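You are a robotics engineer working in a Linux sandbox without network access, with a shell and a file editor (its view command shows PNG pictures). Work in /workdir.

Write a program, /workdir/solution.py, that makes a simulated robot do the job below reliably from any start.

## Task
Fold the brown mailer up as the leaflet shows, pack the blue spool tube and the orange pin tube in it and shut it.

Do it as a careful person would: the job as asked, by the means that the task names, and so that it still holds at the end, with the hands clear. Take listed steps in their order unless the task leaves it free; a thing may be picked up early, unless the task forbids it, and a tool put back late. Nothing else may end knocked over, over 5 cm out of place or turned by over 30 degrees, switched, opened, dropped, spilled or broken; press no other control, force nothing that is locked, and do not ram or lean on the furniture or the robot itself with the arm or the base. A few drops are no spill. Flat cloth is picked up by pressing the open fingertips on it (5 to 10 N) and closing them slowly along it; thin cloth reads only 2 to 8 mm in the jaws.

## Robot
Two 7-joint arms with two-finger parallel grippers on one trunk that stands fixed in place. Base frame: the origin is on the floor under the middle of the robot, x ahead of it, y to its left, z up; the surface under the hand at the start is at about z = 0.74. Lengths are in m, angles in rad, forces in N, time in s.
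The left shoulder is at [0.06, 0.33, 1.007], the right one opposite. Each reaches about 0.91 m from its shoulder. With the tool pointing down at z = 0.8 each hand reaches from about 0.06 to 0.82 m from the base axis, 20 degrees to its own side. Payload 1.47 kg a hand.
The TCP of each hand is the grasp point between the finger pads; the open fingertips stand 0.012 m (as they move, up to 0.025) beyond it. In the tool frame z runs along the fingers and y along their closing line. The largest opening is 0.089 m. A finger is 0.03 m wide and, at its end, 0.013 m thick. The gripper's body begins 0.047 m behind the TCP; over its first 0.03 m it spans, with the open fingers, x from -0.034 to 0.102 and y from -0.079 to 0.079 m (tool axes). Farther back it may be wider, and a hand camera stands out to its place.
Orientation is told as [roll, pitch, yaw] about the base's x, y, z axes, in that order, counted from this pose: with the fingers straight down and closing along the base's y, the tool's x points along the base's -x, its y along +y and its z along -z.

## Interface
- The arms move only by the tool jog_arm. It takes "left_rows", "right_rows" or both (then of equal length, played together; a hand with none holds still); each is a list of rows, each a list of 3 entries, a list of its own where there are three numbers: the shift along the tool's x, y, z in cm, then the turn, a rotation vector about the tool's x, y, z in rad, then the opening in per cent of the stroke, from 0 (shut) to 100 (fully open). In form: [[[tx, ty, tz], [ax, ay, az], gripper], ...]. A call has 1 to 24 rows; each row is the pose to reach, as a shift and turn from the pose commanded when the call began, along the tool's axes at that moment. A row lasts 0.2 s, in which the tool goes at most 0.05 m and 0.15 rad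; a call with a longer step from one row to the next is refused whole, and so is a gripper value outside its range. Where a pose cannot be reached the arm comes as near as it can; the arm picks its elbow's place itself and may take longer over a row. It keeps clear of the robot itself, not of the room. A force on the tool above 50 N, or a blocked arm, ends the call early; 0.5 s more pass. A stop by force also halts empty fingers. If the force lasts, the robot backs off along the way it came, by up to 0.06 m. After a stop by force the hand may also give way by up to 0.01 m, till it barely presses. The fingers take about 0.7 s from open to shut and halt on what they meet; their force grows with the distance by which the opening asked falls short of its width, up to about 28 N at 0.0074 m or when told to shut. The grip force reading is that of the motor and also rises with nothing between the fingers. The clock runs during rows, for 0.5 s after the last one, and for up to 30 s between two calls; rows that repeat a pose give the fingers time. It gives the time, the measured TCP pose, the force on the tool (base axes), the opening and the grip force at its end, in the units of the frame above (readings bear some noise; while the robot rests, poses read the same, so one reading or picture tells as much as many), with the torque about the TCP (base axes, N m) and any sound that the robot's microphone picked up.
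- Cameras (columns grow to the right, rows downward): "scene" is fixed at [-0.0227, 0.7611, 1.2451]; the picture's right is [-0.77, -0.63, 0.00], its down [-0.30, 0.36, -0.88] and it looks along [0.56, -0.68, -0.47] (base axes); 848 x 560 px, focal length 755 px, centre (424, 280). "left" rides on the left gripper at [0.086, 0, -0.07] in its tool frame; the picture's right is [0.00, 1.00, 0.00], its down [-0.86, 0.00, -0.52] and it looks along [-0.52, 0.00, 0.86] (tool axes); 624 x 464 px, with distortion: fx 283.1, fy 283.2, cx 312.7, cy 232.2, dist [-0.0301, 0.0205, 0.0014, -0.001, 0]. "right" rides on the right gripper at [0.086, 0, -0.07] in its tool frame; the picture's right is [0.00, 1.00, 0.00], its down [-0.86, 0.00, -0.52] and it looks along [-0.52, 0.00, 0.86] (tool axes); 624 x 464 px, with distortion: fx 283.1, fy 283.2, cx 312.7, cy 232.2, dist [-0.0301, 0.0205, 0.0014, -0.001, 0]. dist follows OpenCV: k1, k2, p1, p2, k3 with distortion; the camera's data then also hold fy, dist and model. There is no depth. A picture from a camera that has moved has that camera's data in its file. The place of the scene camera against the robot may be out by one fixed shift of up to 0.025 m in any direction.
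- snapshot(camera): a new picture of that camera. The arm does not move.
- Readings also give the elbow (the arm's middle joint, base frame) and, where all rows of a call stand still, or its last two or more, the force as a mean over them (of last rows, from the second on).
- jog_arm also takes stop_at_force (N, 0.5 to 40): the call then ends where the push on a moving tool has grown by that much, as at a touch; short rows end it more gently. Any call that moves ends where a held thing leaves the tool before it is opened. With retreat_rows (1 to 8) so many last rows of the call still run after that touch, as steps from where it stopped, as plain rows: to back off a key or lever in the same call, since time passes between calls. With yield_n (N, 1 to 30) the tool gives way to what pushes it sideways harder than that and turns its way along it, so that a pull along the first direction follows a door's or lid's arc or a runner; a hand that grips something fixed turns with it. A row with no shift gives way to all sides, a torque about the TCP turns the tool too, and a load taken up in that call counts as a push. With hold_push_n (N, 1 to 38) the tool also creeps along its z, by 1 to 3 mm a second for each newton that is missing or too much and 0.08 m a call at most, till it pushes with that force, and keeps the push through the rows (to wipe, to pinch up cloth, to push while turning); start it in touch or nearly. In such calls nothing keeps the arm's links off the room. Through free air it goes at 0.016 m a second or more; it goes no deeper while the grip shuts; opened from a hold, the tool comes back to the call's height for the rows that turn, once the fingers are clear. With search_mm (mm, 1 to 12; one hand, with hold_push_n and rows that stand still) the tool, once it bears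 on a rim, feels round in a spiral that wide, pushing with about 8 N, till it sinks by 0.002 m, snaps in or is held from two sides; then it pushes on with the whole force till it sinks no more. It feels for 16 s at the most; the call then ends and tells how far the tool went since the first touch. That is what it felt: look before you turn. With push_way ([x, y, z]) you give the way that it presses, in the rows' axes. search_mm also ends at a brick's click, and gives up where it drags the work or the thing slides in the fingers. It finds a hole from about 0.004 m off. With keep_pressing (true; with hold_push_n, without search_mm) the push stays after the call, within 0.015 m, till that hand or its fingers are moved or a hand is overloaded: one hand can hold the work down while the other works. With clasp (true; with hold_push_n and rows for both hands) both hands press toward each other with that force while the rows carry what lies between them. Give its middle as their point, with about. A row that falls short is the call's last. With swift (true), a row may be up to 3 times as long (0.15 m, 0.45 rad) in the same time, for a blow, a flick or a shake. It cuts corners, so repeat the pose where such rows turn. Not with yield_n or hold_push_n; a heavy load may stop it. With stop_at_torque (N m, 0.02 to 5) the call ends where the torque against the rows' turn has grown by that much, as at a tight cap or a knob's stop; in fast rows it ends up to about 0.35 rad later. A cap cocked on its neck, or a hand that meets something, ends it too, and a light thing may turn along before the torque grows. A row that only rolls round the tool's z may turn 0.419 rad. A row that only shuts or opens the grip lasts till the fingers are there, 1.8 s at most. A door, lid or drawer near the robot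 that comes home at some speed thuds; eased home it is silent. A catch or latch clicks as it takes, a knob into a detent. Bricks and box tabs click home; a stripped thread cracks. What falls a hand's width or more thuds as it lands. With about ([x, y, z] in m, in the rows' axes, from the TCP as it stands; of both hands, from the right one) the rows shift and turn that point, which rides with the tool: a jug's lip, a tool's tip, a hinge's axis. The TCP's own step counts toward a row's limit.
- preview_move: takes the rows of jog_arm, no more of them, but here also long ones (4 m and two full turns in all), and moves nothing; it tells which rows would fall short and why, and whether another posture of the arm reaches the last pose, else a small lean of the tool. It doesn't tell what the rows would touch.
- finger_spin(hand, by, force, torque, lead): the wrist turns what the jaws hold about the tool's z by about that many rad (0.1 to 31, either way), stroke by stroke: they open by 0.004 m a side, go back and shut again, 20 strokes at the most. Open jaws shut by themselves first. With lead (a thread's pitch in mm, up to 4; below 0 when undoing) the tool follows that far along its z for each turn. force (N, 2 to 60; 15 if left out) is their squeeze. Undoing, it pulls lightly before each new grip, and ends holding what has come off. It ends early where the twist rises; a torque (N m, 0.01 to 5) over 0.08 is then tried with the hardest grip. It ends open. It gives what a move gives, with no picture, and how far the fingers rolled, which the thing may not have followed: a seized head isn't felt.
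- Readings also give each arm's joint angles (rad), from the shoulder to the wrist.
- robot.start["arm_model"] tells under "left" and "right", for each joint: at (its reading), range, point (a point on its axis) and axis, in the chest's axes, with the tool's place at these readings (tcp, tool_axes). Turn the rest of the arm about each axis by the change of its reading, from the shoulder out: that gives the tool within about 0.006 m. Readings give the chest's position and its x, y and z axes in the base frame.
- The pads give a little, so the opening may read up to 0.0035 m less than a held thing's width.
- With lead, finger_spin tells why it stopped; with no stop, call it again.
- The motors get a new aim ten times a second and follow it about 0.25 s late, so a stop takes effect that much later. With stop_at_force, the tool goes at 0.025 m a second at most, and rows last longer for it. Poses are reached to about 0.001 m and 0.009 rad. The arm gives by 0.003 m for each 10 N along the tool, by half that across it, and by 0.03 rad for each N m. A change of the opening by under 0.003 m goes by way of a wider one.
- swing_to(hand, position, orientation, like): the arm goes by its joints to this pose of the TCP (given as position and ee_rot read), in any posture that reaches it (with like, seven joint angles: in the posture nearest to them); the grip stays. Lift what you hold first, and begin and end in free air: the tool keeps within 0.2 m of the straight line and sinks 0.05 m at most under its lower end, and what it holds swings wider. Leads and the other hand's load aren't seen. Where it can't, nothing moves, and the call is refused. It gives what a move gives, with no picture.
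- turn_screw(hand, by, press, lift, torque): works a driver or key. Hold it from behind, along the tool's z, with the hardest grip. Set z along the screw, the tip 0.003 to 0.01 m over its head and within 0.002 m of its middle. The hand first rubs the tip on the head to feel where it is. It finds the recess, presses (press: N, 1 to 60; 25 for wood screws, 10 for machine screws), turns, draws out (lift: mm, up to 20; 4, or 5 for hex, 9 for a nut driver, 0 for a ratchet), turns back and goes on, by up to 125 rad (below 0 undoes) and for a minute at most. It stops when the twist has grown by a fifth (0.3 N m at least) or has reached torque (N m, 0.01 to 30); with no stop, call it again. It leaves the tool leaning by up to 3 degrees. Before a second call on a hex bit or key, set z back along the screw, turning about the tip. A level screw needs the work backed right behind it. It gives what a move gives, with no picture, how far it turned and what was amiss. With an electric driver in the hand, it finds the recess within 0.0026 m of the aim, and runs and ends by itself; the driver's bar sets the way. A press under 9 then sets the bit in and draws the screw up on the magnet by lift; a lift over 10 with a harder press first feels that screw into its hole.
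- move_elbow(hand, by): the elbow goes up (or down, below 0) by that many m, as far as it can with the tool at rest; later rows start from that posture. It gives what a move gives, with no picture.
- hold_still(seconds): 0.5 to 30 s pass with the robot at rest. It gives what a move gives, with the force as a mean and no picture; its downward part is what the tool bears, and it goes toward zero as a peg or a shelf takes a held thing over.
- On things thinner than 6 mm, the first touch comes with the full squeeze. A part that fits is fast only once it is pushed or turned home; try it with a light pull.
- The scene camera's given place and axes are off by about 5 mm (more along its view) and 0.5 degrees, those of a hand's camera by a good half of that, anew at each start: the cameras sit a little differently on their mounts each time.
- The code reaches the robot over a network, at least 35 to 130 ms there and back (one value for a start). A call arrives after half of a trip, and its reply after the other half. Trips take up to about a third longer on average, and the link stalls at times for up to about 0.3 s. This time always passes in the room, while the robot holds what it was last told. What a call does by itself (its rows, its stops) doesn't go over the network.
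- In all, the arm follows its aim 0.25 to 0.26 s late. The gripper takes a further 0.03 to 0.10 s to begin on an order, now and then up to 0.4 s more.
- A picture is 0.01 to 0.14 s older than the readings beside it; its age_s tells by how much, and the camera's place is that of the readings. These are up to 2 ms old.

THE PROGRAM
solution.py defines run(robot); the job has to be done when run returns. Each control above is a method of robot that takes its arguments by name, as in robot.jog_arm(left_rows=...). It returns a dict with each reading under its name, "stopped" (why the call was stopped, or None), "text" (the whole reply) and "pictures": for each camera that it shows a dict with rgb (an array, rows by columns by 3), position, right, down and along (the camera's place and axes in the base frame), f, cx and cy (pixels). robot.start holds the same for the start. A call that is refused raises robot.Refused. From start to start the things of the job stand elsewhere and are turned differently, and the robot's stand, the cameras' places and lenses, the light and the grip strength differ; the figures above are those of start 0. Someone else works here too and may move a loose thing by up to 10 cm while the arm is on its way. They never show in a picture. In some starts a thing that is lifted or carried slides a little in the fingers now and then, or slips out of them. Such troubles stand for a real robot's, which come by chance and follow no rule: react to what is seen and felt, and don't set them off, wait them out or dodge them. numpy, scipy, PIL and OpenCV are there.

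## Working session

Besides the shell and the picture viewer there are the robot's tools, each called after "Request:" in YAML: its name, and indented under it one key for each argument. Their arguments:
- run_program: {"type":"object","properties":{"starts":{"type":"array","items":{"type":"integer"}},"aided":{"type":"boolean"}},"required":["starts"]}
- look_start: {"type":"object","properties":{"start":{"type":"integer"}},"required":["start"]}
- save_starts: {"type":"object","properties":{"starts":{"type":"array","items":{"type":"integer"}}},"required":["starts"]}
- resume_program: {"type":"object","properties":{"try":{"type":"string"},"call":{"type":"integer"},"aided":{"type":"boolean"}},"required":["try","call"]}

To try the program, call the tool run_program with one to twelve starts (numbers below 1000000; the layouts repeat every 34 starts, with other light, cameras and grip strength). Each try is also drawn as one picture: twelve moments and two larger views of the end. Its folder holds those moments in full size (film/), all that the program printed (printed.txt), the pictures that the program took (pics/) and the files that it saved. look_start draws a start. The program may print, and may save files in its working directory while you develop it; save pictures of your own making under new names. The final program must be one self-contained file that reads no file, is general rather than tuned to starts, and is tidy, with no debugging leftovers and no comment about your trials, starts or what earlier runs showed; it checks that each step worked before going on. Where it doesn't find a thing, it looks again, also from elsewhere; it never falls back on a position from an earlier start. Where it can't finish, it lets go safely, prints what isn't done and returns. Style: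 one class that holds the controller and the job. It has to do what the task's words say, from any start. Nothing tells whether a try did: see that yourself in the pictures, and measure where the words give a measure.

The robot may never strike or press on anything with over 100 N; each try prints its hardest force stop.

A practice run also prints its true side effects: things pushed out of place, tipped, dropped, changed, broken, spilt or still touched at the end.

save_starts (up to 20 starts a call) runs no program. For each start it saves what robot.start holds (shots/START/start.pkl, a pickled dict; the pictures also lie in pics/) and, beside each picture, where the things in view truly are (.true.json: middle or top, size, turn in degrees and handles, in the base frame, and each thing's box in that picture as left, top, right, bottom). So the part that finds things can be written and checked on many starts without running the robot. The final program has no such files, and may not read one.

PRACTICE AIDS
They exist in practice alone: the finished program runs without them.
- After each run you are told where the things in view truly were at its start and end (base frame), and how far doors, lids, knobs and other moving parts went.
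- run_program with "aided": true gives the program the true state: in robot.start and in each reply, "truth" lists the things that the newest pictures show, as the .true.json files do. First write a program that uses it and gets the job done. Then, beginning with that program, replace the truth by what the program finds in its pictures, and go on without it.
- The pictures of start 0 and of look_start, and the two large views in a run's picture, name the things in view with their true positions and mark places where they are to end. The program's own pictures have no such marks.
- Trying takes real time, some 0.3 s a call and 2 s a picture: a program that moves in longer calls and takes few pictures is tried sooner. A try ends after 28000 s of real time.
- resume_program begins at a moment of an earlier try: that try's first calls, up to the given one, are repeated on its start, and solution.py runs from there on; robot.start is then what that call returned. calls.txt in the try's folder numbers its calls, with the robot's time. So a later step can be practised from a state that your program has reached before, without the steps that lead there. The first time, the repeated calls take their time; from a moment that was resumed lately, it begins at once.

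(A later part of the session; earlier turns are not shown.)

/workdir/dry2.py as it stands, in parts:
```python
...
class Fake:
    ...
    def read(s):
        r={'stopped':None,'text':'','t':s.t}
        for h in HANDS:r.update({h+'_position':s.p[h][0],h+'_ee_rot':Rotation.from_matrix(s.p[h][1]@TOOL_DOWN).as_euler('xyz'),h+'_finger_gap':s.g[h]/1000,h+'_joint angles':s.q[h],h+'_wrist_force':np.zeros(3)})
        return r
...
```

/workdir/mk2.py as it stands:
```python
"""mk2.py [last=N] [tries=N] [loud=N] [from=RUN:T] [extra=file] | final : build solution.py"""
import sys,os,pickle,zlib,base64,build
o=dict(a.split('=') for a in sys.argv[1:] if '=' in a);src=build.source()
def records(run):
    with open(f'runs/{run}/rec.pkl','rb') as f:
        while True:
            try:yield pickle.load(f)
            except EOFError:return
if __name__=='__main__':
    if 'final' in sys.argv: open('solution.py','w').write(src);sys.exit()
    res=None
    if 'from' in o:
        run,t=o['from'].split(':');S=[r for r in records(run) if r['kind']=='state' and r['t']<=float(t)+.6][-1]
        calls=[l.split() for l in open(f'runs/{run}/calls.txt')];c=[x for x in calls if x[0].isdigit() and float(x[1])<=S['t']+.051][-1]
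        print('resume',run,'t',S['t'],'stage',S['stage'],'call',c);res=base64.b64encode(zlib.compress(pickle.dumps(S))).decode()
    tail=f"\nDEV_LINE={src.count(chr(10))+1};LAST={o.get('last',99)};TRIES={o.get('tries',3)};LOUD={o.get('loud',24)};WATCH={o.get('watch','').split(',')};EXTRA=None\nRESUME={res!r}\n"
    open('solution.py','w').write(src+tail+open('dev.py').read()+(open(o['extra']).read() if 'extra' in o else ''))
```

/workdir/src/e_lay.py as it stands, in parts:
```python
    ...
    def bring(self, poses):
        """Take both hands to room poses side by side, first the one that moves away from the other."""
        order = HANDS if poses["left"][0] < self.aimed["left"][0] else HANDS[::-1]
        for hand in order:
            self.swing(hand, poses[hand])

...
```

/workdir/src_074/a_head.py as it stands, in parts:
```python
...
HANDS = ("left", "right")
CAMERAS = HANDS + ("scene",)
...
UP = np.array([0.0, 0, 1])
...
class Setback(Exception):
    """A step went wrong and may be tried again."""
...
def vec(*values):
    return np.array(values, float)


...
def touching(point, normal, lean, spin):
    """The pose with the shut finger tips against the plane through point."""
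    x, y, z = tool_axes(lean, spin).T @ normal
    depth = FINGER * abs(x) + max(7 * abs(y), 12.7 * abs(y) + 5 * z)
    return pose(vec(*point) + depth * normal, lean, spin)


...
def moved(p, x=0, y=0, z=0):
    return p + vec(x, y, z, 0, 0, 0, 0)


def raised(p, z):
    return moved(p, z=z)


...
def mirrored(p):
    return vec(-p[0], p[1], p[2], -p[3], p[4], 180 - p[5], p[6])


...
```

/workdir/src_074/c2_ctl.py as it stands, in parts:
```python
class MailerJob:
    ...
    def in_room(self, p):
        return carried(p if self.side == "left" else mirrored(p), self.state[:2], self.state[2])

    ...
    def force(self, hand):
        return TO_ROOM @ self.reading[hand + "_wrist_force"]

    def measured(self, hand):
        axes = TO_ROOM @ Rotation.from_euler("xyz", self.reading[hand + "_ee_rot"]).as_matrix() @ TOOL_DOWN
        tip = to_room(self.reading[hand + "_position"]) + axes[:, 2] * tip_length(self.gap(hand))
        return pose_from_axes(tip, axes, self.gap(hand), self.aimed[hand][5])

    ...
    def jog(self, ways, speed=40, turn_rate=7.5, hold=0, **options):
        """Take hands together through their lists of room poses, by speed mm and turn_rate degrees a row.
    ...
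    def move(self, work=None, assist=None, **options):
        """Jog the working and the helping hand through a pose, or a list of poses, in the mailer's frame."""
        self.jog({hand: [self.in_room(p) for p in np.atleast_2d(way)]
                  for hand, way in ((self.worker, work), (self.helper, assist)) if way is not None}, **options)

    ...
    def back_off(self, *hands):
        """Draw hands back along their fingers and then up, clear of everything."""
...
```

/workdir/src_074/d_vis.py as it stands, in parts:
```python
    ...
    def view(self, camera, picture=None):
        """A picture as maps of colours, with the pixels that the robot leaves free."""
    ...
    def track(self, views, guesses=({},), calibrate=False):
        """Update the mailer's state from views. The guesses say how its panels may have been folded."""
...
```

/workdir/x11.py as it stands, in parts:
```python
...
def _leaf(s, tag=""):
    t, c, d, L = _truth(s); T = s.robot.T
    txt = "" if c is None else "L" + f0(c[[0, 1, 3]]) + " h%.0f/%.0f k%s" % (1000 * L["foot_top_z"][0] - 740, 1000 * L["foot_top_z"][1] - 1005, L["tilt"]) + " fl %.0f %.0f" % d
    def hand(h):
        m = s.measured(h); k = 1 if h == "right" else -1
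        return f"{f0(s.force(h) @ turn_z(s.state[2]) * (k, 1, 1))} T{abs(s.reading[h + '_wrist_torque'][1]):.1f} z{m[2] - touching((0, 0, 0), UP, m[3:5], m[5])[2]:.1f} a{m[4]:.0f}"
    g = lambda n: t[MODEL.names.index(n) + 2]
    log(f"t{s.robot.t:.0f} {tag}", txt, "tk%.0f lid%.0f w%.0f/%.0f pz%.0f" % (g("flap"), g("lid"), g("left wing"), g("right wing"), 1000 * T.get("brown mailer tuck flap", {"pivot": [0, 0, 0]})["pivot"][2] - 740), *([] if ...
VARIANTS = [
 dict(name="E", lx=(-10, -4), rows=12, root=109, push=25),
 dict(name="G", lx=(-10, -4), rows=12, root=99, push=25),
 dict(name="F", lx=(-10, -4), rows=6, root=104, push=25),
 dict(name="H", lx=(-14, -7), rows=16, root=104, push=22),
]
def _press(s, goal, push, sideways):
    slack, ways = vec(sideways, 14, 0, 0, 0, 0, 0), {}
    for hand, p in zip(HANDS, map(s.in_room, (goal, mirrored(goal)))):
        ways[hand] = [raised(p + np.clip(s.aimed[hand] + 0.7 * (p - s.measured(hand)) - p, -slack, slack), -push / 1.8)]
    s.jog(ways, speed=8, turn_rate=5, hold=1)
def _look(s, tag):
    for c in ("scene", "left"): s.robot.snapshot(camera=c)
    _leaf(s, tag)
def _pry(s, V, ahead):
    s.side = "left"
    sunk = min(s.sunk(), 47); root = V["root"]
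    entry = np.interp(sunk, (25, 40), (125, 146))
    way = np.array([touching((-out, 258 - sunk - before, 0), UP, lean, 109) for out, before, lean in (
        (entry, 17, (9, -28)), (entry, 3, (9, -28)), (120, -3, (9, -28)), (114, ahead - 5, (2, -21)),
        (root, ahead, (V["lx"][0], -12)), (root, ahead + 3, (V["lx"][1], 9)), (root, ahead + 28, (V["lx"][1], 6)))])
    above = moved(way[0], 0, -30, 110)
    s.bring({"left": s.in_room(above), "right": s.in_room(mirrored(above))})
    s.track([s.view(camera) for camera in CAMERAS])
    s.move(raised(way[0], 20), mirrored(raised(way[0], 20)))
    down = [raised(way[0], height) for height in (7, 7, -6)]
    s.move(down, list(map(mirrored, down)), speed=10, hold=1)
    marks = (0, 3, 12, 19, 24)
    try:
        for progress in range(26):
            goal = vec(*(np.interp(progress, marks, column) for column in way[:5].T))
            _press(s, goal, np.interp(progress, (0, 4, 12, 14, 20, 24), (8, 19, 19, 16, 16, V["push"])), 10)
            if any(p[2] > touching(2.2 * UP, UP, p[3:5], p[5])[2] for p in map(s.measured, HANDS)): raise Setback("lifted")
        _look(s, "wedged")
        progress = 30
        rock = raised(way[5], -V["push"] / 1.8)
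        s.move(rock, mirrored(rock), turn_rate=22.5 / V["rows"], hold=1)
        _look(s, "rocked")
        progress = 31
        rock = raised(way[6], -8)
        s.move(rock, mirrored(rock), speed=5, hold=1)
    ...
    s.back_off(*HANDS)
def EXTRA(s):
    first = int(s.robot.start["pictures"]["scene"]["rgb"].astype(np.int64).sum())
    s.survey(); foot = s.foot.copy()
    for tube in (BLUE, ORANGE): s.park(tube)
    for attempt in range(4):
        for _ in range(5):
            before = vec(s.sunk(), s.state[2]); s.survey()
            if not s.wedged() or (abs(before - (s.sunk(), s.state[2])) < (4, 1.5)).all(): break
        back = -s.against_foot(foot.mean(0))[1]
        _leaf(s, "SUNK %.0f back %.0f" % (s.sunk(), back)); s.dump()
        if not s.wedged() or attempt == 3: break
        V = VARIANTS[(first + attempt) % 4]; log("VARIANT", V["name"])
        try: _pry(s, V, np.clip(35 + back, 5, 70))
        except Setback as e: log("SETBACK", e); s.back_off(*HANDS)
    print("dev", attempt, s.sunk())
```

Request:
run_program:
  starts: [0,22,34,56,68,90]
  aided: true

```text
start 0: the program ran to its end; ended at 273 s after 176 calls; force stops 2, the hardest at 50 N; side effects: none; picture: runs/077_start0/film.png
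truly, at the start (base frame, m): brown mailer middle [0.44, 0.126, 0.742], turned -102.0 degrees; blue spool tube middle [0.382, 0.394, 0.753], turned 134.0 degrees; brown mailer inside top [0.444, 0.125, 0.743], turned -102.0 degrees; orange pin tube middle [0.481, -0.125, 0.753], turned 177.0 degrees; brown mailer left inner wall middle [0.478, 0.305, 0.742], turned to 0.1 degrees (shut 90.0, open 0.0); brown mailer left wall top middle [0.471, 0.273, 0.742], turned to -0.2 degrees (shut 90.0, open 0.0); brown mailer right inner wall middle [0.403, -0.053, 0.742], turned to 0.1 degrees (shut 90.0, open 0.0); brown mailer left outer wall middle [0.464, 0.241, 0.742], turned to -0.4 degrees (shut 90.0, open 0.0); brown mailer right wall top middle [0.409, -0.022, 0.742], turned to 0.1 degrees (shut 90.0, open 0.0); brown mailer right back ear middle [0.496, 0.004, 0.742], turned to 0.8 degrees (shut 90.0, open 0.0); brown mailer right outer wall middle [0.416, 0.01, 0.741], turned to 0.4 degrees (shut 90.0, open 0.0); brown mailer left front ear middle [0.384, 0.247, 0.742], turned to -0.0 degrees (shut 90.0, open 0.0); brown mailer left back ear middle [0.54, 0.215, 0.742], turned to -0.0 degrees (shut 90.0, open 0.0); brown mailer right lid wing middle [0.577, -0.004, 0.742], turned to 0.5 degrees (shut 90.0, open 0.0); brown mailer right front ear middle [0.34, 0.037, 0.742], turned to 0.6 degrees (shut 90.0, open 0.0); brown mailer back wall middle [0.52, 0.109, 0.742], turned to -0.0 degrees (shut 90.0, open 0.0)
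truly, at the end (base frame, m): brown mailer middle [0.475, 0.103, 0.742], turned -95.0 degrees; blue spool tube middle [0.431, 0.425, 0.753], turned 180.0 degrees; brown mailer inside top [0.479, 0.103, 0.743], turned -95.0 degrees; orange pin tube middle [0.66, -0.24, 0.753], turned 180.0 degrees; brown mailer left wall top middle [0.488, 0.253, 0.742], turned to -0.1 degrees (shut 90.0, open 0.0); brown mailer right wall top middle [0.463, -0.047, 0.741], turned to -0.1 degrees (shut 90.0, open 0.0); brown mailer left outer wall middle [0.485, 0.221, 0.742], turned to 0.1 degrees (shut 90.0, open 0.0); brown mailer left inner wall middle [0.491, 0.285, 0.742], turned to 0.2 degrees (shut 90.0, open 0.0); brown mailer right outer wall middle [0.465, -0.014, 0.742], turned to -0.1 degrees (shut 90.0, open 0.0); brown mailer right inner wall middle [0.46, -0.079, 0.741], turned to 0.2 degrees (shut 90.0, open 0.0); brown mailer right back ear middle [0.546, -0.011, 0.742], turned to 0.5 degrees (shut 90.0, open 0.0); brown mailer left front ear middle [0.405, 0.217, 0.742], turned to 0.2 degrees (shut 90.0, open 0.0); brown mailer left back ear middle [0.564, 0.204, 0.742], turned to 0.1 degrees (shut 90.0, open 0.0); brown mailer right front ear middle [0.387, 0.003, 0.742], turned to 0.3 degrees (shut 90.0, open 0.0); brown mailer right lid wing middle [0.627, -0.009, 0.743], turned to -1.1 degrees (shut 90.0, open 0.0); brown mailer back wall middle [0.556, 0.096, 0.742], turned to 0.3 degrees (shut 90.0, open 0.0)
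truly, parts that move: brown mailer left inner wall turns from 90 (shut) to 0 (open) degrees: 0.1 at the start, 0.1 to 0.3 on the way, 0.2 at the end; brown mailer left wall top turns from 90 (shut) to 0 (open) degrees: -0.2 at the start, -0.3 to 0.1 on the way, -0.1 at the end; brown mailer right inner wall turns from 90 (shut) to 0 (open) degrees: 0.1 at the start, 0 to 0.3 on the way, 0.2 at the end; brown mailer left outer wall turns from 90 (shut) to 0 (open) degrees: -0.4 at the start, -0.6 to 0.2 on the way, 0.1 at the end; brown mailer right wall top turns from 90 (shut) to 0 (open) degrees: 0.1 at the start, -0.2 to 0.1 on the way, -0.1 at the end; brown mailer right back ear turns from 90 (shut) to 0 (open) degrees: 0.8 at the start, 0.5 to 0.8 on the way, 0.5 at the end; brown mailer right outer wall turns from 90 (shut) to 0 (open) degrees: 0.4 at the start, -0.4 to 0.5 on the way, -0.1 at the end; brown mailer left front ear turns from 90 (shut) to 0 (open) degrees: -0 at the start, -0 to 0.2 on the way, 0.2 at the end
dev 3 44.422495269576494

start 22: the program ran to its end; ended at 280 s after 185 calls; force stops 0; side effects: none; picture: runs/077_start22/film.png
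truly, at the start (base frame, m): brown mailer middle [0.474, 0.183, 0.742], turned -119.0 degrees; blue spool tube middle [0.413, 0.409, 0.753], turned -59.0 degrees; brown mailer inside top [0.477, 0.181, 0.744], turned -119.0 degrees; orange pin tube middle [0.483, -0.335, 0.753], turned -20.0 degrees; brown mailer right back ear middle [0.491, 0.051, 0.742], turned to 0.9 degrees (shut 90.0, open 0.0); brown mailer right lid wing middle [0.566, 0.019, 0.742], turned to 0.6 degrees (shut 90.0, open 0.0); brown mailer right inner wall middle [0.385, 0.023, 0.742], turned to 0.1 degrees (shut 90.0, open 0.0); brown mailer right wall top middle [0.4, 0.051, 0.742], turned to 0.1 degrees (shut 90.0, open 0.0); brown mailer right outer wall middle [0.416, 0.08, 0.742], turned to 0.7 degrees (shut 90.0, open 0.0); brown mailer back wall middle [0.545, 0.144, 0.742], turned to -0.0 degrees (shut 90.0, open 0.0); brown mailer lid middle [0.614, 0.105, 0.743], turned to 0.2 degrees (shut 90.0, open 0.0); brown mailer right front ear middle [0.352, 0.128, 0.742], turned to 0.8 degrees (shut 90.0, open 0.0); brown mailer tuck flap middle [0.68, 0.069, 0.744], turned to 1.7 degrees (shut 90.0, open 0.0); brown mailer front wall middle [0.403, 0.222, 0.742], turned to -0.0 degrees (shut 90.0, open 0.0); leaflet middle [0.782, 0.045, 0.873], turned -101.0 degrees; brown mailer left front ear middle [0.456, 0.316, 0.743], turned to -0.0 degrees (shut 90.0, open 0.0)
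truly, at the end (base frame, m): brown mailer middle [0.505, 0.126, 0.742], turned -103.0 degrees; blue spool tube middle [0.479, 0.444, 0.753], turned 0.0 degrees; brown mailer inside top [0.509, 0.125, 0.743], turned -103.0 degrees; orange pin tube middle [0.482, -0.346, 0.753], turned 0.0 degrees; brown mailer left wall top middle [0.54, 0.272, 0.742], turned to -0.1 degrees (shut 90.0, open 0.0); brown mailer right wall top middle [0.47, -0.021, 0.741], turned to -0.1 degrees (shut 90.0, open 0.0); brown mailer left outer wall middle [0.532, 0.241, 0.742], turned to 0.0 degrees (shut 90.0, open 0.0); brown mailer right inner wall middle [0.462, -0.052, 0.741], turned to 0.2 degrees (shut 90.0, open 0.0); brown mailer right outer wall middle [0.477, 0.011, 0.742], turned to -0.1 degrees (shut 90.0, open 0.0); brown mailer left inner wall middle [0.547, 0.304, 0.742], turned to 0.2 degrees (shut 90.0, open 0.0); brown mailer left front ear middle [0.452, 0.249, 0.742], turned to 0.2 degrees (shut 90.0, open 0.0); brown mailer right back ear middle [0.557, 0.003, 0.742], turned to 0.5 degrees (shut 90.0, open 0.0); brown mailer left back ear middle [0.607, 0.212, 0.742], turned to 0.0 degrees (shut 90.0, open 0.0); brown mailer right front ear middle [0.402, 0.04, 0.742], turned to 0.3 degrees (shut 90.0, open 0.0); brown mailer right lid wing middle [0.638, -0.007, 0.742], turned to -1.1 degrees (shut 90.0, open 0.0); brown mailer front wall middle [0.426, 0.144, 0.742], turned to 0.5 degrees (shut 90.0, open 0.0)
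truly, parts that move: brown mailer right back ear turns from 90 (shut) to 0 (open) degrees: 0.9 at the start, 0.5 to 1.1 on the way, 0.5 at the end; brown mailer right lid wing turns from 90 (shut) to 0 (open) degrees: 0.6 at the start, -2.9 to 1 on the way, -1.1 at the end; brown mailer right inner wall turns from 90 (shut) to 0 (open) degrees: 0.1 at the start, -0 to 0.3 on the way, 0.2 at the end; brown mailer right wall top turns from 90 (shut) to 0 (open) degrees: 0.1 at the start, -0.1 to 0.2 on the way, -0.1 at the end; brown mailer right outer wall turns from 90 (shut) to 0 (open) degrees: 0.7 at the start, -0.3 to 0.9 on the way, -0.1 at the end; brown mailer back wall turns from 90 (shut) to 0 (open) degrees: -0 at the start, -0.1 to 0.5 on the way, 0.4 at the end; brown mailer lid turns from 90 (shut) to 0 (open) degrees: 0.2 at the start, -0.9 to 1 on the way, 0.7 at the end; brown mailer right front ear turns from 90 (shut) to 0 (open) degrees: 0.8 at the start, 0.3 to 1 on the way, 0.3 at the end
dev 3 46.06687174924586

start 34: the program ran to its end; ended at 238 s after 141 calls; force stops 2, the hardest at 50 N; side effects: none; picture: runs/077_start34/film.png
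truly, at the start (base frame, m): brown mailer middle [0.441, 0.125, 0.742], turned -102.0 degrees; blue spool tube middle [0.382, 0.394, 0.753], turned 134.0 degrees; brown mailer inside top [0.445, 0.124, 0.743], turned -102.0 degrees; orange pin tube middle [0.481, -0.125, 0.753], turned 177.0 degrees; brown mailer right back ear middle [0.498, 0.003, 0.742], turned to 0.7 degrees (shut 90.0, open 0.0); brown mailer right wall top middle [0.411, -0.023, 0.742], turned to 0.1 degrees (shut 90.0, open 0.0); brown mailer right outer wall middle [0.418, 0.009, 0.742], turned to 0.3 degrees (shut 90.0, open 0.0); brown mailer right inner wall middle [0.405, -0.055, 0.742], turned to 0.1 degrees (shut 90.0, open 0.0); brown mailer right lid wing middle [0.579, -0.004, 0.742], turned to 0.5 degrees (shut 90.0, open 0.0); brown mailer right front ear middle [0.342, 0.035, 0.742], turned to 0.7 degrees (shut 90.0, open 0.0); brown mailer back wall middle [0.521, 0.108, 0.742], turned to -0.0 degrees (shut 90.0, open 0.0); brown mailer left inner wall middle [0.478, 0.304, 0.742], turned to 0.1 degrees (shut 90.0, open 0.0); brown mailer lid middle [0.598, 0.092, 0.742], turned to 0.7 degrees (shut 90.0, open 0.0); brown mailer front wall middle [0.362, 0.141, 0.742], turned to 0.1 degrees (shut 90.0, open 0.0); brown mailer left wall top middle [0.471, 0.272, 0.742], turned to -0.2 degrees (shut 90.0, open 0.0); leaflet middle [0.764, 0.031, 0.873], turned -94.0 degrees
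truly, at the end (base frame, m): brown mailer middle [0.466, 0.102, 0.742], turned -95.0 degrees; blue spool tube middle [0.432, 0.423, 0.753], turned -180.0 degrees; brown mailer inside top [0.47, 0.102, 0.743], turned -95.0 degrees; orange pin tube middle [0.658, -0.24, 0.753], turned 180.0 degrees; brown mailer left wall top middle [0.479, 0.253, 0.741], turned to -0.1 degrees (shut 90.0, open 0.0); brown mailer right wall top middle [0.453, -0.048, 0.742], turned to -0.1 degrees (shut 90.0, open 0.0); brown mailer left inner wall middle [0.482, 0.284, 0.741], turned to 0.2 degrees (shut 90.0, open 0.0); brown mailer left outer wall middle [0.476, 0.22, 0.742], turned to -0.0 degrees (shut 90.0, open 0.0); brown mailer right outer wall middle [0.456, -0.015, 0.742], turned to 0.0 degrees (shut 90.0, open 0.0); brown mailer right inner wall middle [0.45, -0.08, 0.742], turned to 0.2 degrees (shut 90.0, open 0.0); brown mailer right back ear middle [0.536, -0.012, 0.742], turned to 0.5 degrees (shut 90.0, open 0.0); brown mailer left back ear middle [0.554, 0.202, 0.742], turned to -0.0 degrees (shut 90.0, open 0.0); brown mailer left front ear middle [0.396, 0.216, 0.742], turned to 0.2 degrees (shut 90.0, open 0.0); brown mailer right front ear middle [0.377, 0.002, 0.742], turned to 0.3 degrees (shut 90.0, open 0.0); brown mailer right lid wing middle [0.618, -0.01, 0.743], turned to -1.1 degrees (shut 90.0, open 0.0); brown mailer back wall middle [0.547, 0.095, 0.742], turned to 0.3 degrees (shut 90.0, open 0.0)
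truly, parts that move: brown mailer right back ear turns from 90 (shut) to 0 (open) degrees: 0.7 at the start, 0.5 to 0.8 on the way, 0.5 at the end; brown mailer right wall top turns from 90 (shut) to 0 (open) degrees: 0.1 at the start, -0.1 to 0.1 on the way, -0.1 at the end; brown mailer right outer wall turns from 90 (shut) to 0 (open) degrees: 0.3 at the start, -0.3 to 0.5 on the way, 0 at the end; brown mailer right inner wall turns from 90 (shut) to 0 (open) degrees: 0.1 at the start, -0 to 0.3 on the way, 0.2 at the end; brown mailer right lid wing turns from 90 (shut) to 0 (open) degrees: 0.5 at the start, -2.8 to 0.5 on the way, -1.1 at the end; brown mailer right front ear turns from 90 (shut) to 0 (open) degrees: 0.7 at the start, 0.3 to 0.7 on the way, 0.3 at the end; brown mailer back wall turns from 90 (shut) to 0 (open) degrees: -0 at the start, -0.1 to 0.5 on the way, 0.3 at the end; brown mailer left inner wall turns from 90 (shut) to 0 (open) degrees: 0.1 at the start, 0.1 to 0.3 on the way, 0.2 at the end
dev 3 47.353515946425915

start 56: the program ran to its end; ended at 292 s after 191 calls; force stops 0; side effects: none; picture: runs/077_start56/film.png
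truly, at the start (base frame, m): brown mailer middle [0.474, 0.183, 0.742], turned -119.0 degrees; blue spool tube middle [0.413, 0.409, 0.753], turned -59.0 degrees; brown mailer inside top [0.477, 0.181, 0.744], turned -119.0 degrees; orange pin tube middle [0.483, -0.335, 0.753], turned -20.0 degrees; brown mailer right inner wall middle [0.385, 0.024, 0.742], turned to 0.1 degrees (shut 90.0, open 0.0); brown mailer right back ear middle [0.491, 0.051, 0.742], turned to 0.9 degrees (shut 90.0, open 0.0); brown mailer left front ear middle [0.456, 0.316, 0.744], turned to -0.0 degrees (shut 90.0, open 0.0); brown mailer right wall top middle [0.4, 0.051, 0.742], turned to 0.1 degrees (shut 90.0, open 0.0); brown mailer right lid wing middle [0.566, 0.019, 0.742], turned to 0.6 degrees (shut 90.0, open 0.0); brown mailer left inner wall middle [0.562, 0.343, 0.743], turned to -0.0 degrees (shut 90.0, open 0.0); brown mailer left wall top middle [0.547, 0.315, 0.743], turned to -0.2 degrees (shut 90.0, open 0.0); brown mailer right outer wall middle [0.416, 0.08, 0.742], turned to 0.7 degrees (shut 90.0, open 0.0); brown mailer left outer wall middle [0.531, 0.287, 0.743], turned to -0.5 degrees (shut 90.0, open 0.0); brown mailer right front ear middle [0.352, 0.128, 0.742], turned to 0.8 degrees (shut 90.0, open 0.0); brown mailer front wall middle [0.403, 0.223, 0.742], turned to -0.0 degrees (shut 90.0, open 0.0); brown mailer back wall middle [0.545, 0.144, 0.742], turned to -0.0 degrees (shut 90.0, open 0.0)
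truly, at the end (base frame, m): brown mailer middle [0.505, 0.13, 0.742], turned -105.0 degrees; blue spool tube middle [0.477, 0.44, 0.753], turned -1.0 degrees; brown mailer inside top [0.509, 0.129, 0.743], turned -105.0 degrees; orange pin tube middle [0.479, -0.345, 0.753], turned 0.0 degrees; brown mailer right wall top middle [0.465, -0.015, 0.742], turned to -0.1 degrees (shut 90.0, open 0.0); brown mailer left outer wall middle [0.536, 0.244, 0.742], turned to -0.1 degrees (shut 90.0, open 0.0); brown mailer left wall top middle [0.545, 0.276, 0.742], turned to -0.1 degrees (shut 90.0, open 0.0); brown mailer right inner wall middle [0.457, -0.046, 0.742], turned to 0.2 degrees (shut 90.0, open 0.0); brown mailer left front ear middle [0.457, 0.255, 0.742], turned to 0.1 degrees (shut 90.0, open 0.0); brown mailer right outer wall middle [0.474, 0.016, 0.741], turned to 0.1 degrees (shut 90.0, open 0.0); brown mailer right back ear middle [0.553, 0.005, 0.742], turned to 0.5 degrees (shut 90.0, open 0.0); brown mailer left inner wall middle [0.553, 0.306, 0.742], turned to 0.2 degrees (shut 90.0, open 0.0); brown mailer left back ear middle [0.61, 0.213, 0.742], turned to 0.1 degrees (shut 90.0, open 0.0); brown mailer right front ear middle [0.4, 0.048, 0.742], turned to 0.3 degrees (shut 90.0, open 0.0); brown mailer right lid wing middle [0.634, -0.007, 0.742], turned to -1.1 degrees (shut 90.0, open 0.0); brown mailer front wall middle [0.427, 0.152, 0.742], turned to 0.4 degrees (shut 90.0, open 0.0)
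truly, parts that move: brown mailer right inner wall turns from 90 (shut) to 0 (open) degrees: 0.1 at the start, 0 to 0.3 on the way, 0.2 at the end; brown mailer right back ear turns from 90 (shut) to 0 (open) degrees: 0.9 at the start, 0.5 to 1.2 on the way, 0.5 at the end; brown mailer left front ear turns from 90 (shut) to 0 (open) degrees: -0 at the start, -0 to 0.2 on the way, 0.1 at the end; brown mailer right wall top turns from 90 (shut) to 0 (open) degrees: 0.1 at the start, -0.1 to 0.2 on the way, -0.1 at the end; brown mailer right lid wing turns from 90 (shut) to 0 (open) degrees: 0.6 at the start, -2.8 to 1 on the way, -1.1 at the end; brown mailer left inner wall turns from 90 (shut) to 0 (open) degrees: -0 at the start, -0 to 0.3 on the way, 0.2 at the end; brown mailer left wall top turns from 90 (shut) to 0 (open) degrees: -0.2 at the start, -0.3 to 0.1 on the way, -0.1 at the end; brown mailer right outer wall turns from 90 (shut) to 0 (open) degrees: 0.7 at the start, -0.4 to 0.9 on the way, 0.1 at the end
dev 3 47.192115011536046

start 68: the program ran to its end; ended at 280 s after 184 calls; force stops 1, the hardest at 50 N; side effects: none; picture: runs/077_start68/film.png
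truly, at the start (base frame, m): brown mailer middle [0.441, 0.125, 0.742], turned -102.0 degrees; blue spool tube middle [0.382, 0.394, 0.753], turned 134.0 degrees; brown mailer inside top [0.445, 0.124, 0.743], turned -102.0 degrees; orange pin tube middle [0.481, -0.125, 0.753], turned 177.0 degrees; brown mailer right inner wall middle [0.404, -0.054, 0.742], turned to 0.1 degrees (shut 90.0, open 0.0); brown mailer right wall top middle [0.411, -0.023, 0.742], turned to 0.1 degrees (shut 90.0, open 0.0); brown mailer right back ear middle [0.497, 0.004, 0.742], turned to 0.7 degrees (shut 90.0, open 0.0); brown mailer right outer wall middle [0.417, 0.01, 0.742], turned to 0.3 degrees (shut 90.0, open 0.0); brown mailer right lid wing middle [0.579, -0.004, 0.742], turned to 0.4 degrees (shut 90.0, open 0.0); brown mailer right front ear middle [0.342, 0.036, 0.742], turned to 0.7 degrees (shut 90.0, open 0.0); brown mailer back wall middle [0.521, 0.109, 0.742], turned to -0.0 degrees (shut 90.0, open 0.0); brown mailer left inner wall middle [0.479, 0.304, 0.742], turned to 0.1 degrees (shut 90.0, open 0.0); brown mailer lid middle [0.599, 0.092, 0.742], turned to 0.7 degrees (shut 90.0, open 0.0); brown mailer left wall top middle [0.472, 0.273, 0.742], turned to -0.2 degrees (shut 90.0, open 0.0); brown mailer left outer wall middle [0.465, 0.241, 0.742], turned to -0.5 degrees (shut 90.0, open 0.0); brown mailer front wall middle [0.362, 0.142, 0.742], turned to 0.1 degrees (shut 90.0, open 0.0)
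truly, at the end (base frame, m): brown mailer middle [0.454, 0.098, 0.742], turned -94.0 degrees; blue spool tube middle [0.428, 0.425, 0.753], turned 180.0 degrees; brown mailer inside top [0.458, 0.097, 0.743], turned -94.0 degrees; orange pin tube middle [0.658, -0.24, 0.753], turned 180.0 degrees; brown mailer left wall top middle [0.464, 0.248, 0.742], turned to -0.1 degrees (shut 90.0, open 0.0); brown mailer left inner wall middle [0.466, 0.28, 0.742], turned to 0.2 degrees (shut 90.0, open 0.0); brown mailer right wall top middle [0.444, -0.053, 0.741], turned to -0.1 degrees (shut 90.0, open 0.0); brown mailer left outer wall middle [0.461, 0.215, 0.742], turned to -0.0 degrees (shut 90.0, open 0.0); brown mailer right outer wall middle [0.446, -0.02, 0.741], turned to -0.0 degrees (shut 90.0, open 0.0); brown mailer right inner wall middle [0.441, -0.085, 0.741], turned to 0.2 degrees (shut 90.0, open 0.0); brown mailer right back ear middle [0.526, -0.015, 0.742], turned to 0.4 degrees (shut 90.0, open 0.0); brown mailer left back ear middle [0.54, 0.2, 0.742], turned to 0.1 degrees (shut 90.0, open 0.0); brown mailer left front ear middle [0.381, 0.21, 0.742], turned to 0.2 degrees (shut 90.0, open 0.0); brown mailer right front ear middle [0.367, -0.004, 0.742], turned to 0.3 degrees (shut 90.0, open 0.0); brown mailer right lid wing middle [0.607, -0.011, 0.742], turned to -1.1 degrees (shut 90.0, open 0.0); brown mailer left lid wing middle [0.62, 0.185, 0.743], turned to -1.1 degrees (shut 90.0, open 0.0)
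truly, parts that move: brown mailer right inner wall turns from 90 (shut) to 0 (open) degrees: 0.1 at the start, 0 to 0.3 on the way, 0.2 at the end; brown mailer right wall top turns from 90 (shut) to 0 (open) degrees: 0.1 at the start, -0.1 to 0.1 on the way, -0.1 at the end; brown mailer right back ear turns from 90 (shut) to 0 (open) degrees: 0.7 at the start, 0.4 to 0.8 on the way, 0.4 at the end; brown mailer right outer wall turns from 90 (shut) to 0 (open) degrees: 0.3 at the start, -0.5 to 0.5 on the way, -0 at the end; brown mailer right lid wing turns from 90 (shut) to 0 (open) degrees: 0.4 at the start, -2.9 to 0.5 on the way, -1.1 at the end; brown mailer right front ear turns from 90 (shut) to 0 (open) degrees: 0.7 at the start, 0.3 to 0.7 on the way, 0.3 at the end; brown mailer back wall turns from 90 (shut) to 0 (open) degrees: -0 at the start, -0 to 0.5 on the way, 0.4 at the end; brown mailer left inner wall turns from 90 (shut) to 0 (open) degrees: 0.1 at the start, 0.1 to 0.3 on the way, 0.2 at the end
dev 3 44.97206079034172

start 90: the program ran to its end; ended at 329 s after 223 calls; force stops 1, the hardest at 50 N; side effects: none; picture: runs/077_start90/film.png
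truly, at the start (base frame, m): brown mailer middle [0.474, 0.183, 0.742], turned -119.0 degrees; blue spool tube middle [0.413, 0.409, 0.753], turned -59.0 degrees; brown mailer inside top [0.477, 0.181, 0.744], turned -119.0 degrees; orange pin tube middle [0.483, -0.335, 0.753], turned -20.0 degrees; brown mailer right inner wall middle [0.385, 0.024, 0.742], turned to 0.1 degrees (shut 90.0, open 0.0); brown mailer right back ear middle [0.491, 0.051, 0.742], turned to 0.9 degrees (shut 90.0, open 0.0); brown mailer right wall top middle [0.4, 0.052, 0.741], turned to 0.1 degrees (shut 90.0, open 0.0); brown mailer right lid wing middle [0.566, 0.019, 0.742], turned to 0.6 degrees (shut 90.0, open 0.0); brown mailer left front ear middle [0.456, 0.316, 0.744], turned to -0.0 degrees (shut 90.0, open 0.0); brown mailer front wall middle [0.403, 0.223, 0.742], turned to -0.0 degrees (shut 90.0, open 0.0); brown mailer right outer wall middle [0.416, 0.08, 0.741], turned to 0.6 degrees (shut 90.0, open 0.0); brown mailer left outer wall middle [0.531, 0.287, 0.743], turned to -0.5 degrees (shut 90.0, open 0.0); brown mailer left wall top middle [0.547, 0.315, 0.743], turned to -0.2 degrees (shut 90.0, open 0.0); brown mailer right front ear middle [0.352, 0.128, 0.742], turned to 0.8 degrees (shut 90.0, open 0.0); brown mailer left inner wall middle [0.562, 0.343, 0.743], turned to -0.0 degrees (shut 90.0, open 0.0); brown mailer back wall middle [0.545, 0.144, 0.742], turned to -0.0 degrees (shut 90.0, open 0.0)
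truly, at the end (base frame, m): brown mailer middle [0.504, 0.129, 0.742], turned -103.0 degrees; blue spool tube middle [0.477, 0.445, 0.753], turned 0.0 degrees; brown mailer inside top [0.508, 0.128, 0.743], turned -103.0 degrees; orange pin tube middle [0.484, -0.345, 0.753], turned 0.0 degrees; brown mailer right wall top middle [0.469, -0.018, 0.742], turned to -0.1 degrees (shut 90.0, open 0.0); brown mailer left wall top middle [0.539, 0.275, 0.742], turned to -0.1 degrees (shut 90.0, open 0.0); brown mailer left outer wall middle [0.531, 0.244, 0.742], turned to 0.0 degrees (shut 90.0, open 0.0); brown mailer right inner wall middle [0.462, -0.049, 0.742], turned to 0.2 degrees (shut 90.0, open 0.0); brown mailer right outer wall middle [0.477, 0.014, 0.741], turned to 0.1 degrees (shut 90.0, open 0.0); brown mailer left front ear middle [0.451, 0.252, 0.742], turned to 0.2 degrees (shut 90.0, open 0.0); brown mailer left inner wall middle [0.546, 0.307, 0.742], turned to 0.2 degrees (shut 90.0, open 0.0); brown mailer right back ear middle [0.557, 0.006, 0.742], turned to 0.6 degrees (shut 90.0, open 0.0); brown mailer left back ear middle [0.606, 0.215, 0.742], turned to 0.4 degrees (shut 90.0, open 0.0); brown mailer right front ear middle [0.402, 0.042, 0.742], turned to 0.4 degrees (shut 90.0, open 0.0); brown mailer right lid wing middle [0.638, -0.004, 0.742], turned to -1.1 degrees (shut 90.0, open 0.0); brown mailer front wall middle [0.426, 0.147, 0.742], turned to 0.4 degrees (shut 90.0, open 0.0)
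truly, parts that move: brown mailer right inner wall turns from 90 (shut) to 0 (open) degrees: 0.1 at the start, 0 to 0.3 on the way, 0.2 at the end; brown mailer right back ear turns from 90 (shut) to 0 (open) degrees: 0.9 at the start, 0.5 to 1.1 on the way, 0.6 at the end; brown mailer right wall top turns from 90 (shut) to 0 (open) degrees: 0.1 at the start, -0.2 to 0.2 on the way, -0.1 at the end; brown mailer right lid wing turns from 90 (shut) to 0 (open) degrees: 0.6 at the start, -2.6 to 2.1 on the way, -1.1 at the end; brown mailer left front ear turns from 90 (shut) to 0 (open) degrees: -0 at the start, -0 to 0.4 on the way, 0.2 at the end; brown mailer front wall turns from 90 (shut) to 0 (open) degrees: -0 at the start, -0 to 0.5 on the way, 0.4 at the end; brown mailer right outer wall turns from 90 (shut) to 0 (open) degrees: 0.6 at the start, -0.6 to 1 on the way, 0.1 at the end; brown mailer left outer wall turns from 90 (shut) to 0 (open) degrees: -0.5 at the start, -0.8 to 0.2 on the way, 0 at the end
dev 3 46.7422059053805
```

```bash
cd /workdir; for s in 0 22 34 56 68 90; do echo "-- $s"; grep "^t[0-9]\|VARIANT\|SETB\|Trace" runs/077_start$s/log.txt | sed 's/  */ /g; s/tknan.*//; s/ h0\/-*0 k0//' | cut -c1-170; done
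```

```text
-- 0
t103 SUNK 45 back -1 
VARIANT G
t128 STOP 12 row 2 (right hand): the force on the L(-32 776 -5) fl 50 52 tk1 lid-0 w-2/-3 pz4 (0 -0 2) T0.0 z3.3 a-30 (1 -1 5) T0.1 z2.2 a-28
t160 SUNK 47 back 7 
VARIANT F
t186 STOP 15 lifted L(-32 773 -5) fl 51 49 tk1 lid-0 w-2/-2 pz4 (1 0 9) T0.2 z4.1 a-26 (2 5 11) T0.1 z0.3 a-26
t216 SUNK 45 back 8 
VARIANT H
t242 STOP 14 lifted L(-32 775 -5) fl 49 49 tk2 lid-1 w-2/-2 pz4 (3 4 8) T0.3 z1.0 a-28 (2 1 9) T0.2 z2.9 a-27
SETBACK stopped in row 2 (right hand): the force on the tool passed its limit at 50 N (the readings are from after the stop); the commanded pose is now the measured one
t272 SUNK 44 back 13 
-- 22
t117 SUNK 47 back -2 
VARIANT F
t142 STOP 14 lifted L(-48 786 -13) fl 50 50 tk2 lid-1 w-2/-2 pz4 (3 3 11) T0.2 z3.1 a-29 (4 3 13) T0.2 z0.7 a-25
t172 SUNK 48 back 1 
VARIANT H
t196 STOP 13 lifted L(-46 795 -13) fl 50 48 tk3 lid-1 w-3/-2 pz4 (4 2 12) T0.2 z2.3 a-29 (2 5 7) T0.0 z0.5 a-26
t225 SUNK 47 back 10 
VARIANT E
t249 STOP 13 lifted L(-45 802 -13) fl 50 48 tk2 lid-1 w-2/-3 pz4 (1 -1 11) T0.3 z2.2 a-30 (3 4 8) T0.3 z0.6 a-25
t279 SUNK 46 back 18 
-- 34
t101 SUNK 48 back -3 
VARIANT F
SETBACK stopped in row 6 (right hand): the force on the tool passed its limit at 50 N (the readings are from after the stop); the commanded pose is now the measured one
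t141 SUNK 46 back -0 
VARIANT H
SETBACK stopped in row 6 (right hand): the force on the tool passed its limit at 50 N (the readings are from after the stop); the commanded pose is now the measured one
t180 SUNK 47 back -2 
VARIANT E
t205 STOP 14 lifted L(-37 768 -5) fl 48 50 tk3 lid-1 w-2/-2 pz4 (5 -4 24) T0.5 z1.9 a-28 (3 4 10) T0.2 z2.4 a-27
t237 SUNK 47 back 1 
-- 56
 SETBACK stopped (left hand): the held thing left the tool; the commanded pose is now the measured one
t123 SUNK 45 back -1 
VARIANT F
t150 STOP 14 lifted L(-47 787 -13) fl 53 49 tk2 lid-1 w-3/-2 pz4 (1 2 7) T0.3 z4.0 a-28 (3 3 10) T0.1 z0.4 a-25
t181 SUNK 47 back 3 
VARIANT H
t206 STOP 14 lifted L(-45 792 -14) fl 52 50 tk1 lid-0 w-3/-2 pz4 (1 -0 8) T0.2 z4.0 a-28 (4 3 11) T0.1 z0.5 a-25
t236 SUNK 47 back 8 
VARIANT E
t262 STOP 13 lifted L(-43 799 -15) fl 52 50 tk2 lid-1 w-3/-2 pz4 (3 -10 24) T0.1 z4.0 a-29 (3 4 12) T0.1 z0.4 a-25
t292 SUNK 47 back 15 
-- 68
t105 SUNK 45 back -1 
VARIANT H
t131 STOP 14 lifted L(-32 771 -5) fl 50 50 tk2 lid-1 w-2/-2 pz4 (2 -1 10) T0.3 z2.7 a-28 (3 3 8) T0.4 z2.1 a-26
t162 SUNK 47 back 4 
VARIANT E
t193 STOP 20 row 2 (right hand): the force on the L(-35 750 -5) fl 47 51 tk2 lid-0 w-2/-3 pz4 (2 2 2) T0.3 z2.2 a-21 (1 -0 5) T0.1 z3.3 a-21
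t222 SUNK 46 back -17 
VARIANT G
t248 STOP 15 lifted L(-35 756 -4) fl 49 49 tk2 lid-1 w-2/-2 pz4 (1 1 9) T0.3 z2.2 a-27 (1 4 5) T0.0 z1.1 a-26
t279 SUNK 45 back -8 
-- 90
t117 SUNK 46 back -2 
VARIANT H
t152 STOP 24 row 2 (right hand): the force on the L(-53 766 -12) fl 41 50 tk1 lid1 w-1/-2 pz4 (2 -4 7) T0.1 z0.8 a-10 (0 -0 2) T0.1 z4.0 a-16
t180 SUNK 47 back -21 
VARIANT E
t217 wedged L(-52 765 -11) fl 41 41 tk1 lid1 w1/-1 pz3 (9 -0 19) T0.0 z-0.1 a-11 (7 0 17) T0.1 z-0.1 a-15
t220 rocked L(-46 809 -12) fl 52 33 tk2 lid1 w-2/-0 pz3 (4 -7 21) T1.7 z3.6 a5 (3 -5 17) T1.8 z2.4 a4
t223 pulled tk1 lid1 w-2/-0 pz3 (1 3 7) T0.0 z3.1 a6 (2 2 14) T0.2 z2.7 a4
t275 SUNK 46 back 9 
VARIANT G
t299 STOP 13 lifted L(-48 800 -13) fl 51 49 tk3 lid-1 w-3/-3 pz4 (5 5 10) T0.6 z2.2 a-30 (6 -0 19) T0.3 z1.0 a-25
t328 SUNK 47 back 15 
```

```bash
cd /workdir
python3 - <<'EOF'
s=open('x11.py').read()
a=s.index('VARIANTS = ['); b=s.index('def EXTRA')
s=s[:a]+'''VARIANTS = [
 dict(name="I servo+fast", wedge=(3, 4, 4), rock=0, speed=3.6, root=107),
 dict(name="J servo+servo", wedge=(3, 7, 6), rock=6, speed=0, root=107),
 dict(name="L open+fast", wedge=None, rock=0, speed=6, root=107),
 dict(name="K servo+medium", wedge=(3, 7, 6), rock=0, speed=2.2, root=101),
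]
def _press(s, goal, push, sideways):
    slack, ways = vec(sideways, 14, 4, 0, 0, 0, 0), {}
    for hand, p in zip(HANDS, map(s.in_room, (goal, mirrored(goal)))):
        error = p - s.measured(hand); error[2] = 0.3 * (s.force(hand)[2] - push)
        p = raised(p, -push / 1.6)
        ways[hand] = [p + np.clip(s.aimed[hand] + 0.7 * error - p, -slack, slack * (1, 1, 0.3, 0, 0, 0, 0))]
    s.jog(ways, speed=8, turn_rate=5, hold=1)
def _look(s, tag):
    for c in ("scene", "left"): s.robot.snapshot(camera=c)
    _leaf(s, tag)
def _pry(s, V, ahead):
    s.side = "left"
    sunk = min(s.sunk(), 47); root = V["root"]
    entry = np.interp(sunk, (25, 40), (125, 150))
    way = np.array([touching((-out, 258 - sunk - before, 0), UP, lean, 109) for out, before, lean in (
        (entry, 17, (9, -28)), (entry, 1, (9, -28)), (123, -3, (9, -28)),
        (root, 9, (-10, -11)), (root, 48, (-4, 7)), (root, 75, (-4, 7)))])
    above = moved(way[0], 0, -30, 110)
    s.bring({"left": s.in_room(above), "right": s.in_room(mirrored(above))})
    s.track([s.view(camera) for camera in CAMERAS])
    s.move(raised(way[0], 20), mirrored(raised(way[0], 20)))
    down = [raised(way[0], height) for height in (7, 7, -6)]
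    s.move(down, list(map(mirrored, down)), speed=10, hold=1)
    def both(*poses, **k): s.move(list(poses), list(map(mirrored, poses)), **k)
    def seated():
        if any(p[2] > touching(2.2 * UP, UP, p[3:5], p[5])[2] for p in map(s.measured, HANDS)): raise Setback("lifted")
    phase = 0
    try:
        if V["wedge"]:
            for leg, count in enumerate(V["wedge"]):
                for k in range(1, count + 1):
                    phase = leg + k / count
                    _press(s, way[leg] + (way[leg + 1] - way[leg]) * k / count, np.interp(phase, (0, 1, 1.5, 2.5, 3), (8, 12, 21, 21, 24)), 10); seated()
        else:
            phase = 2; both(moved(way[1], 0, 5, -8), moved(way[2], 8, 2, -15), speed=4, turn_rate=3); seated()
            phase = 3; both(moved(way[3], 6, -4, -15), speed=4, turn_rate=3); seated()
        if V["rock"]:
            for k in range(1, V["rock"] + 1):
                phase = 3 + k / V["rock"]
                _press(s, way[3] + (way[4] - way[3]) * k / V["rock"], 25, 5); seated()
        else:
            phase = 4; both(moved(way[4], 3, -5, -14), speed=V["speed"], turn_rate=5)
        _look(s, "rocked")
        phase = 5; both(moved(way[5], 3, -5, -9), speed=5, hold=1)
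        _look(s, "pulled")
    except Setback as e:
        _look(s, "STOP %.1f %s" % (phase, str(e)[:48].replace("stopped in ", "").replace("the force on the", "F")))
    s.jog({hand: [s.measured(hand), moved(s.measured(hand), 0, -15, 25)] for hand in HANDS}, speed=10)
    s.back_off(*HANDS)
'''+s[b:].replace("range(4)","range(5)").replace("attempt == 3","attempt == 4")
open('x12.py','w').write(s)
EOF
python3 mk2.py extra=x12.py loud=60; python3 -c "import solution"
```

```text
(no output)
```

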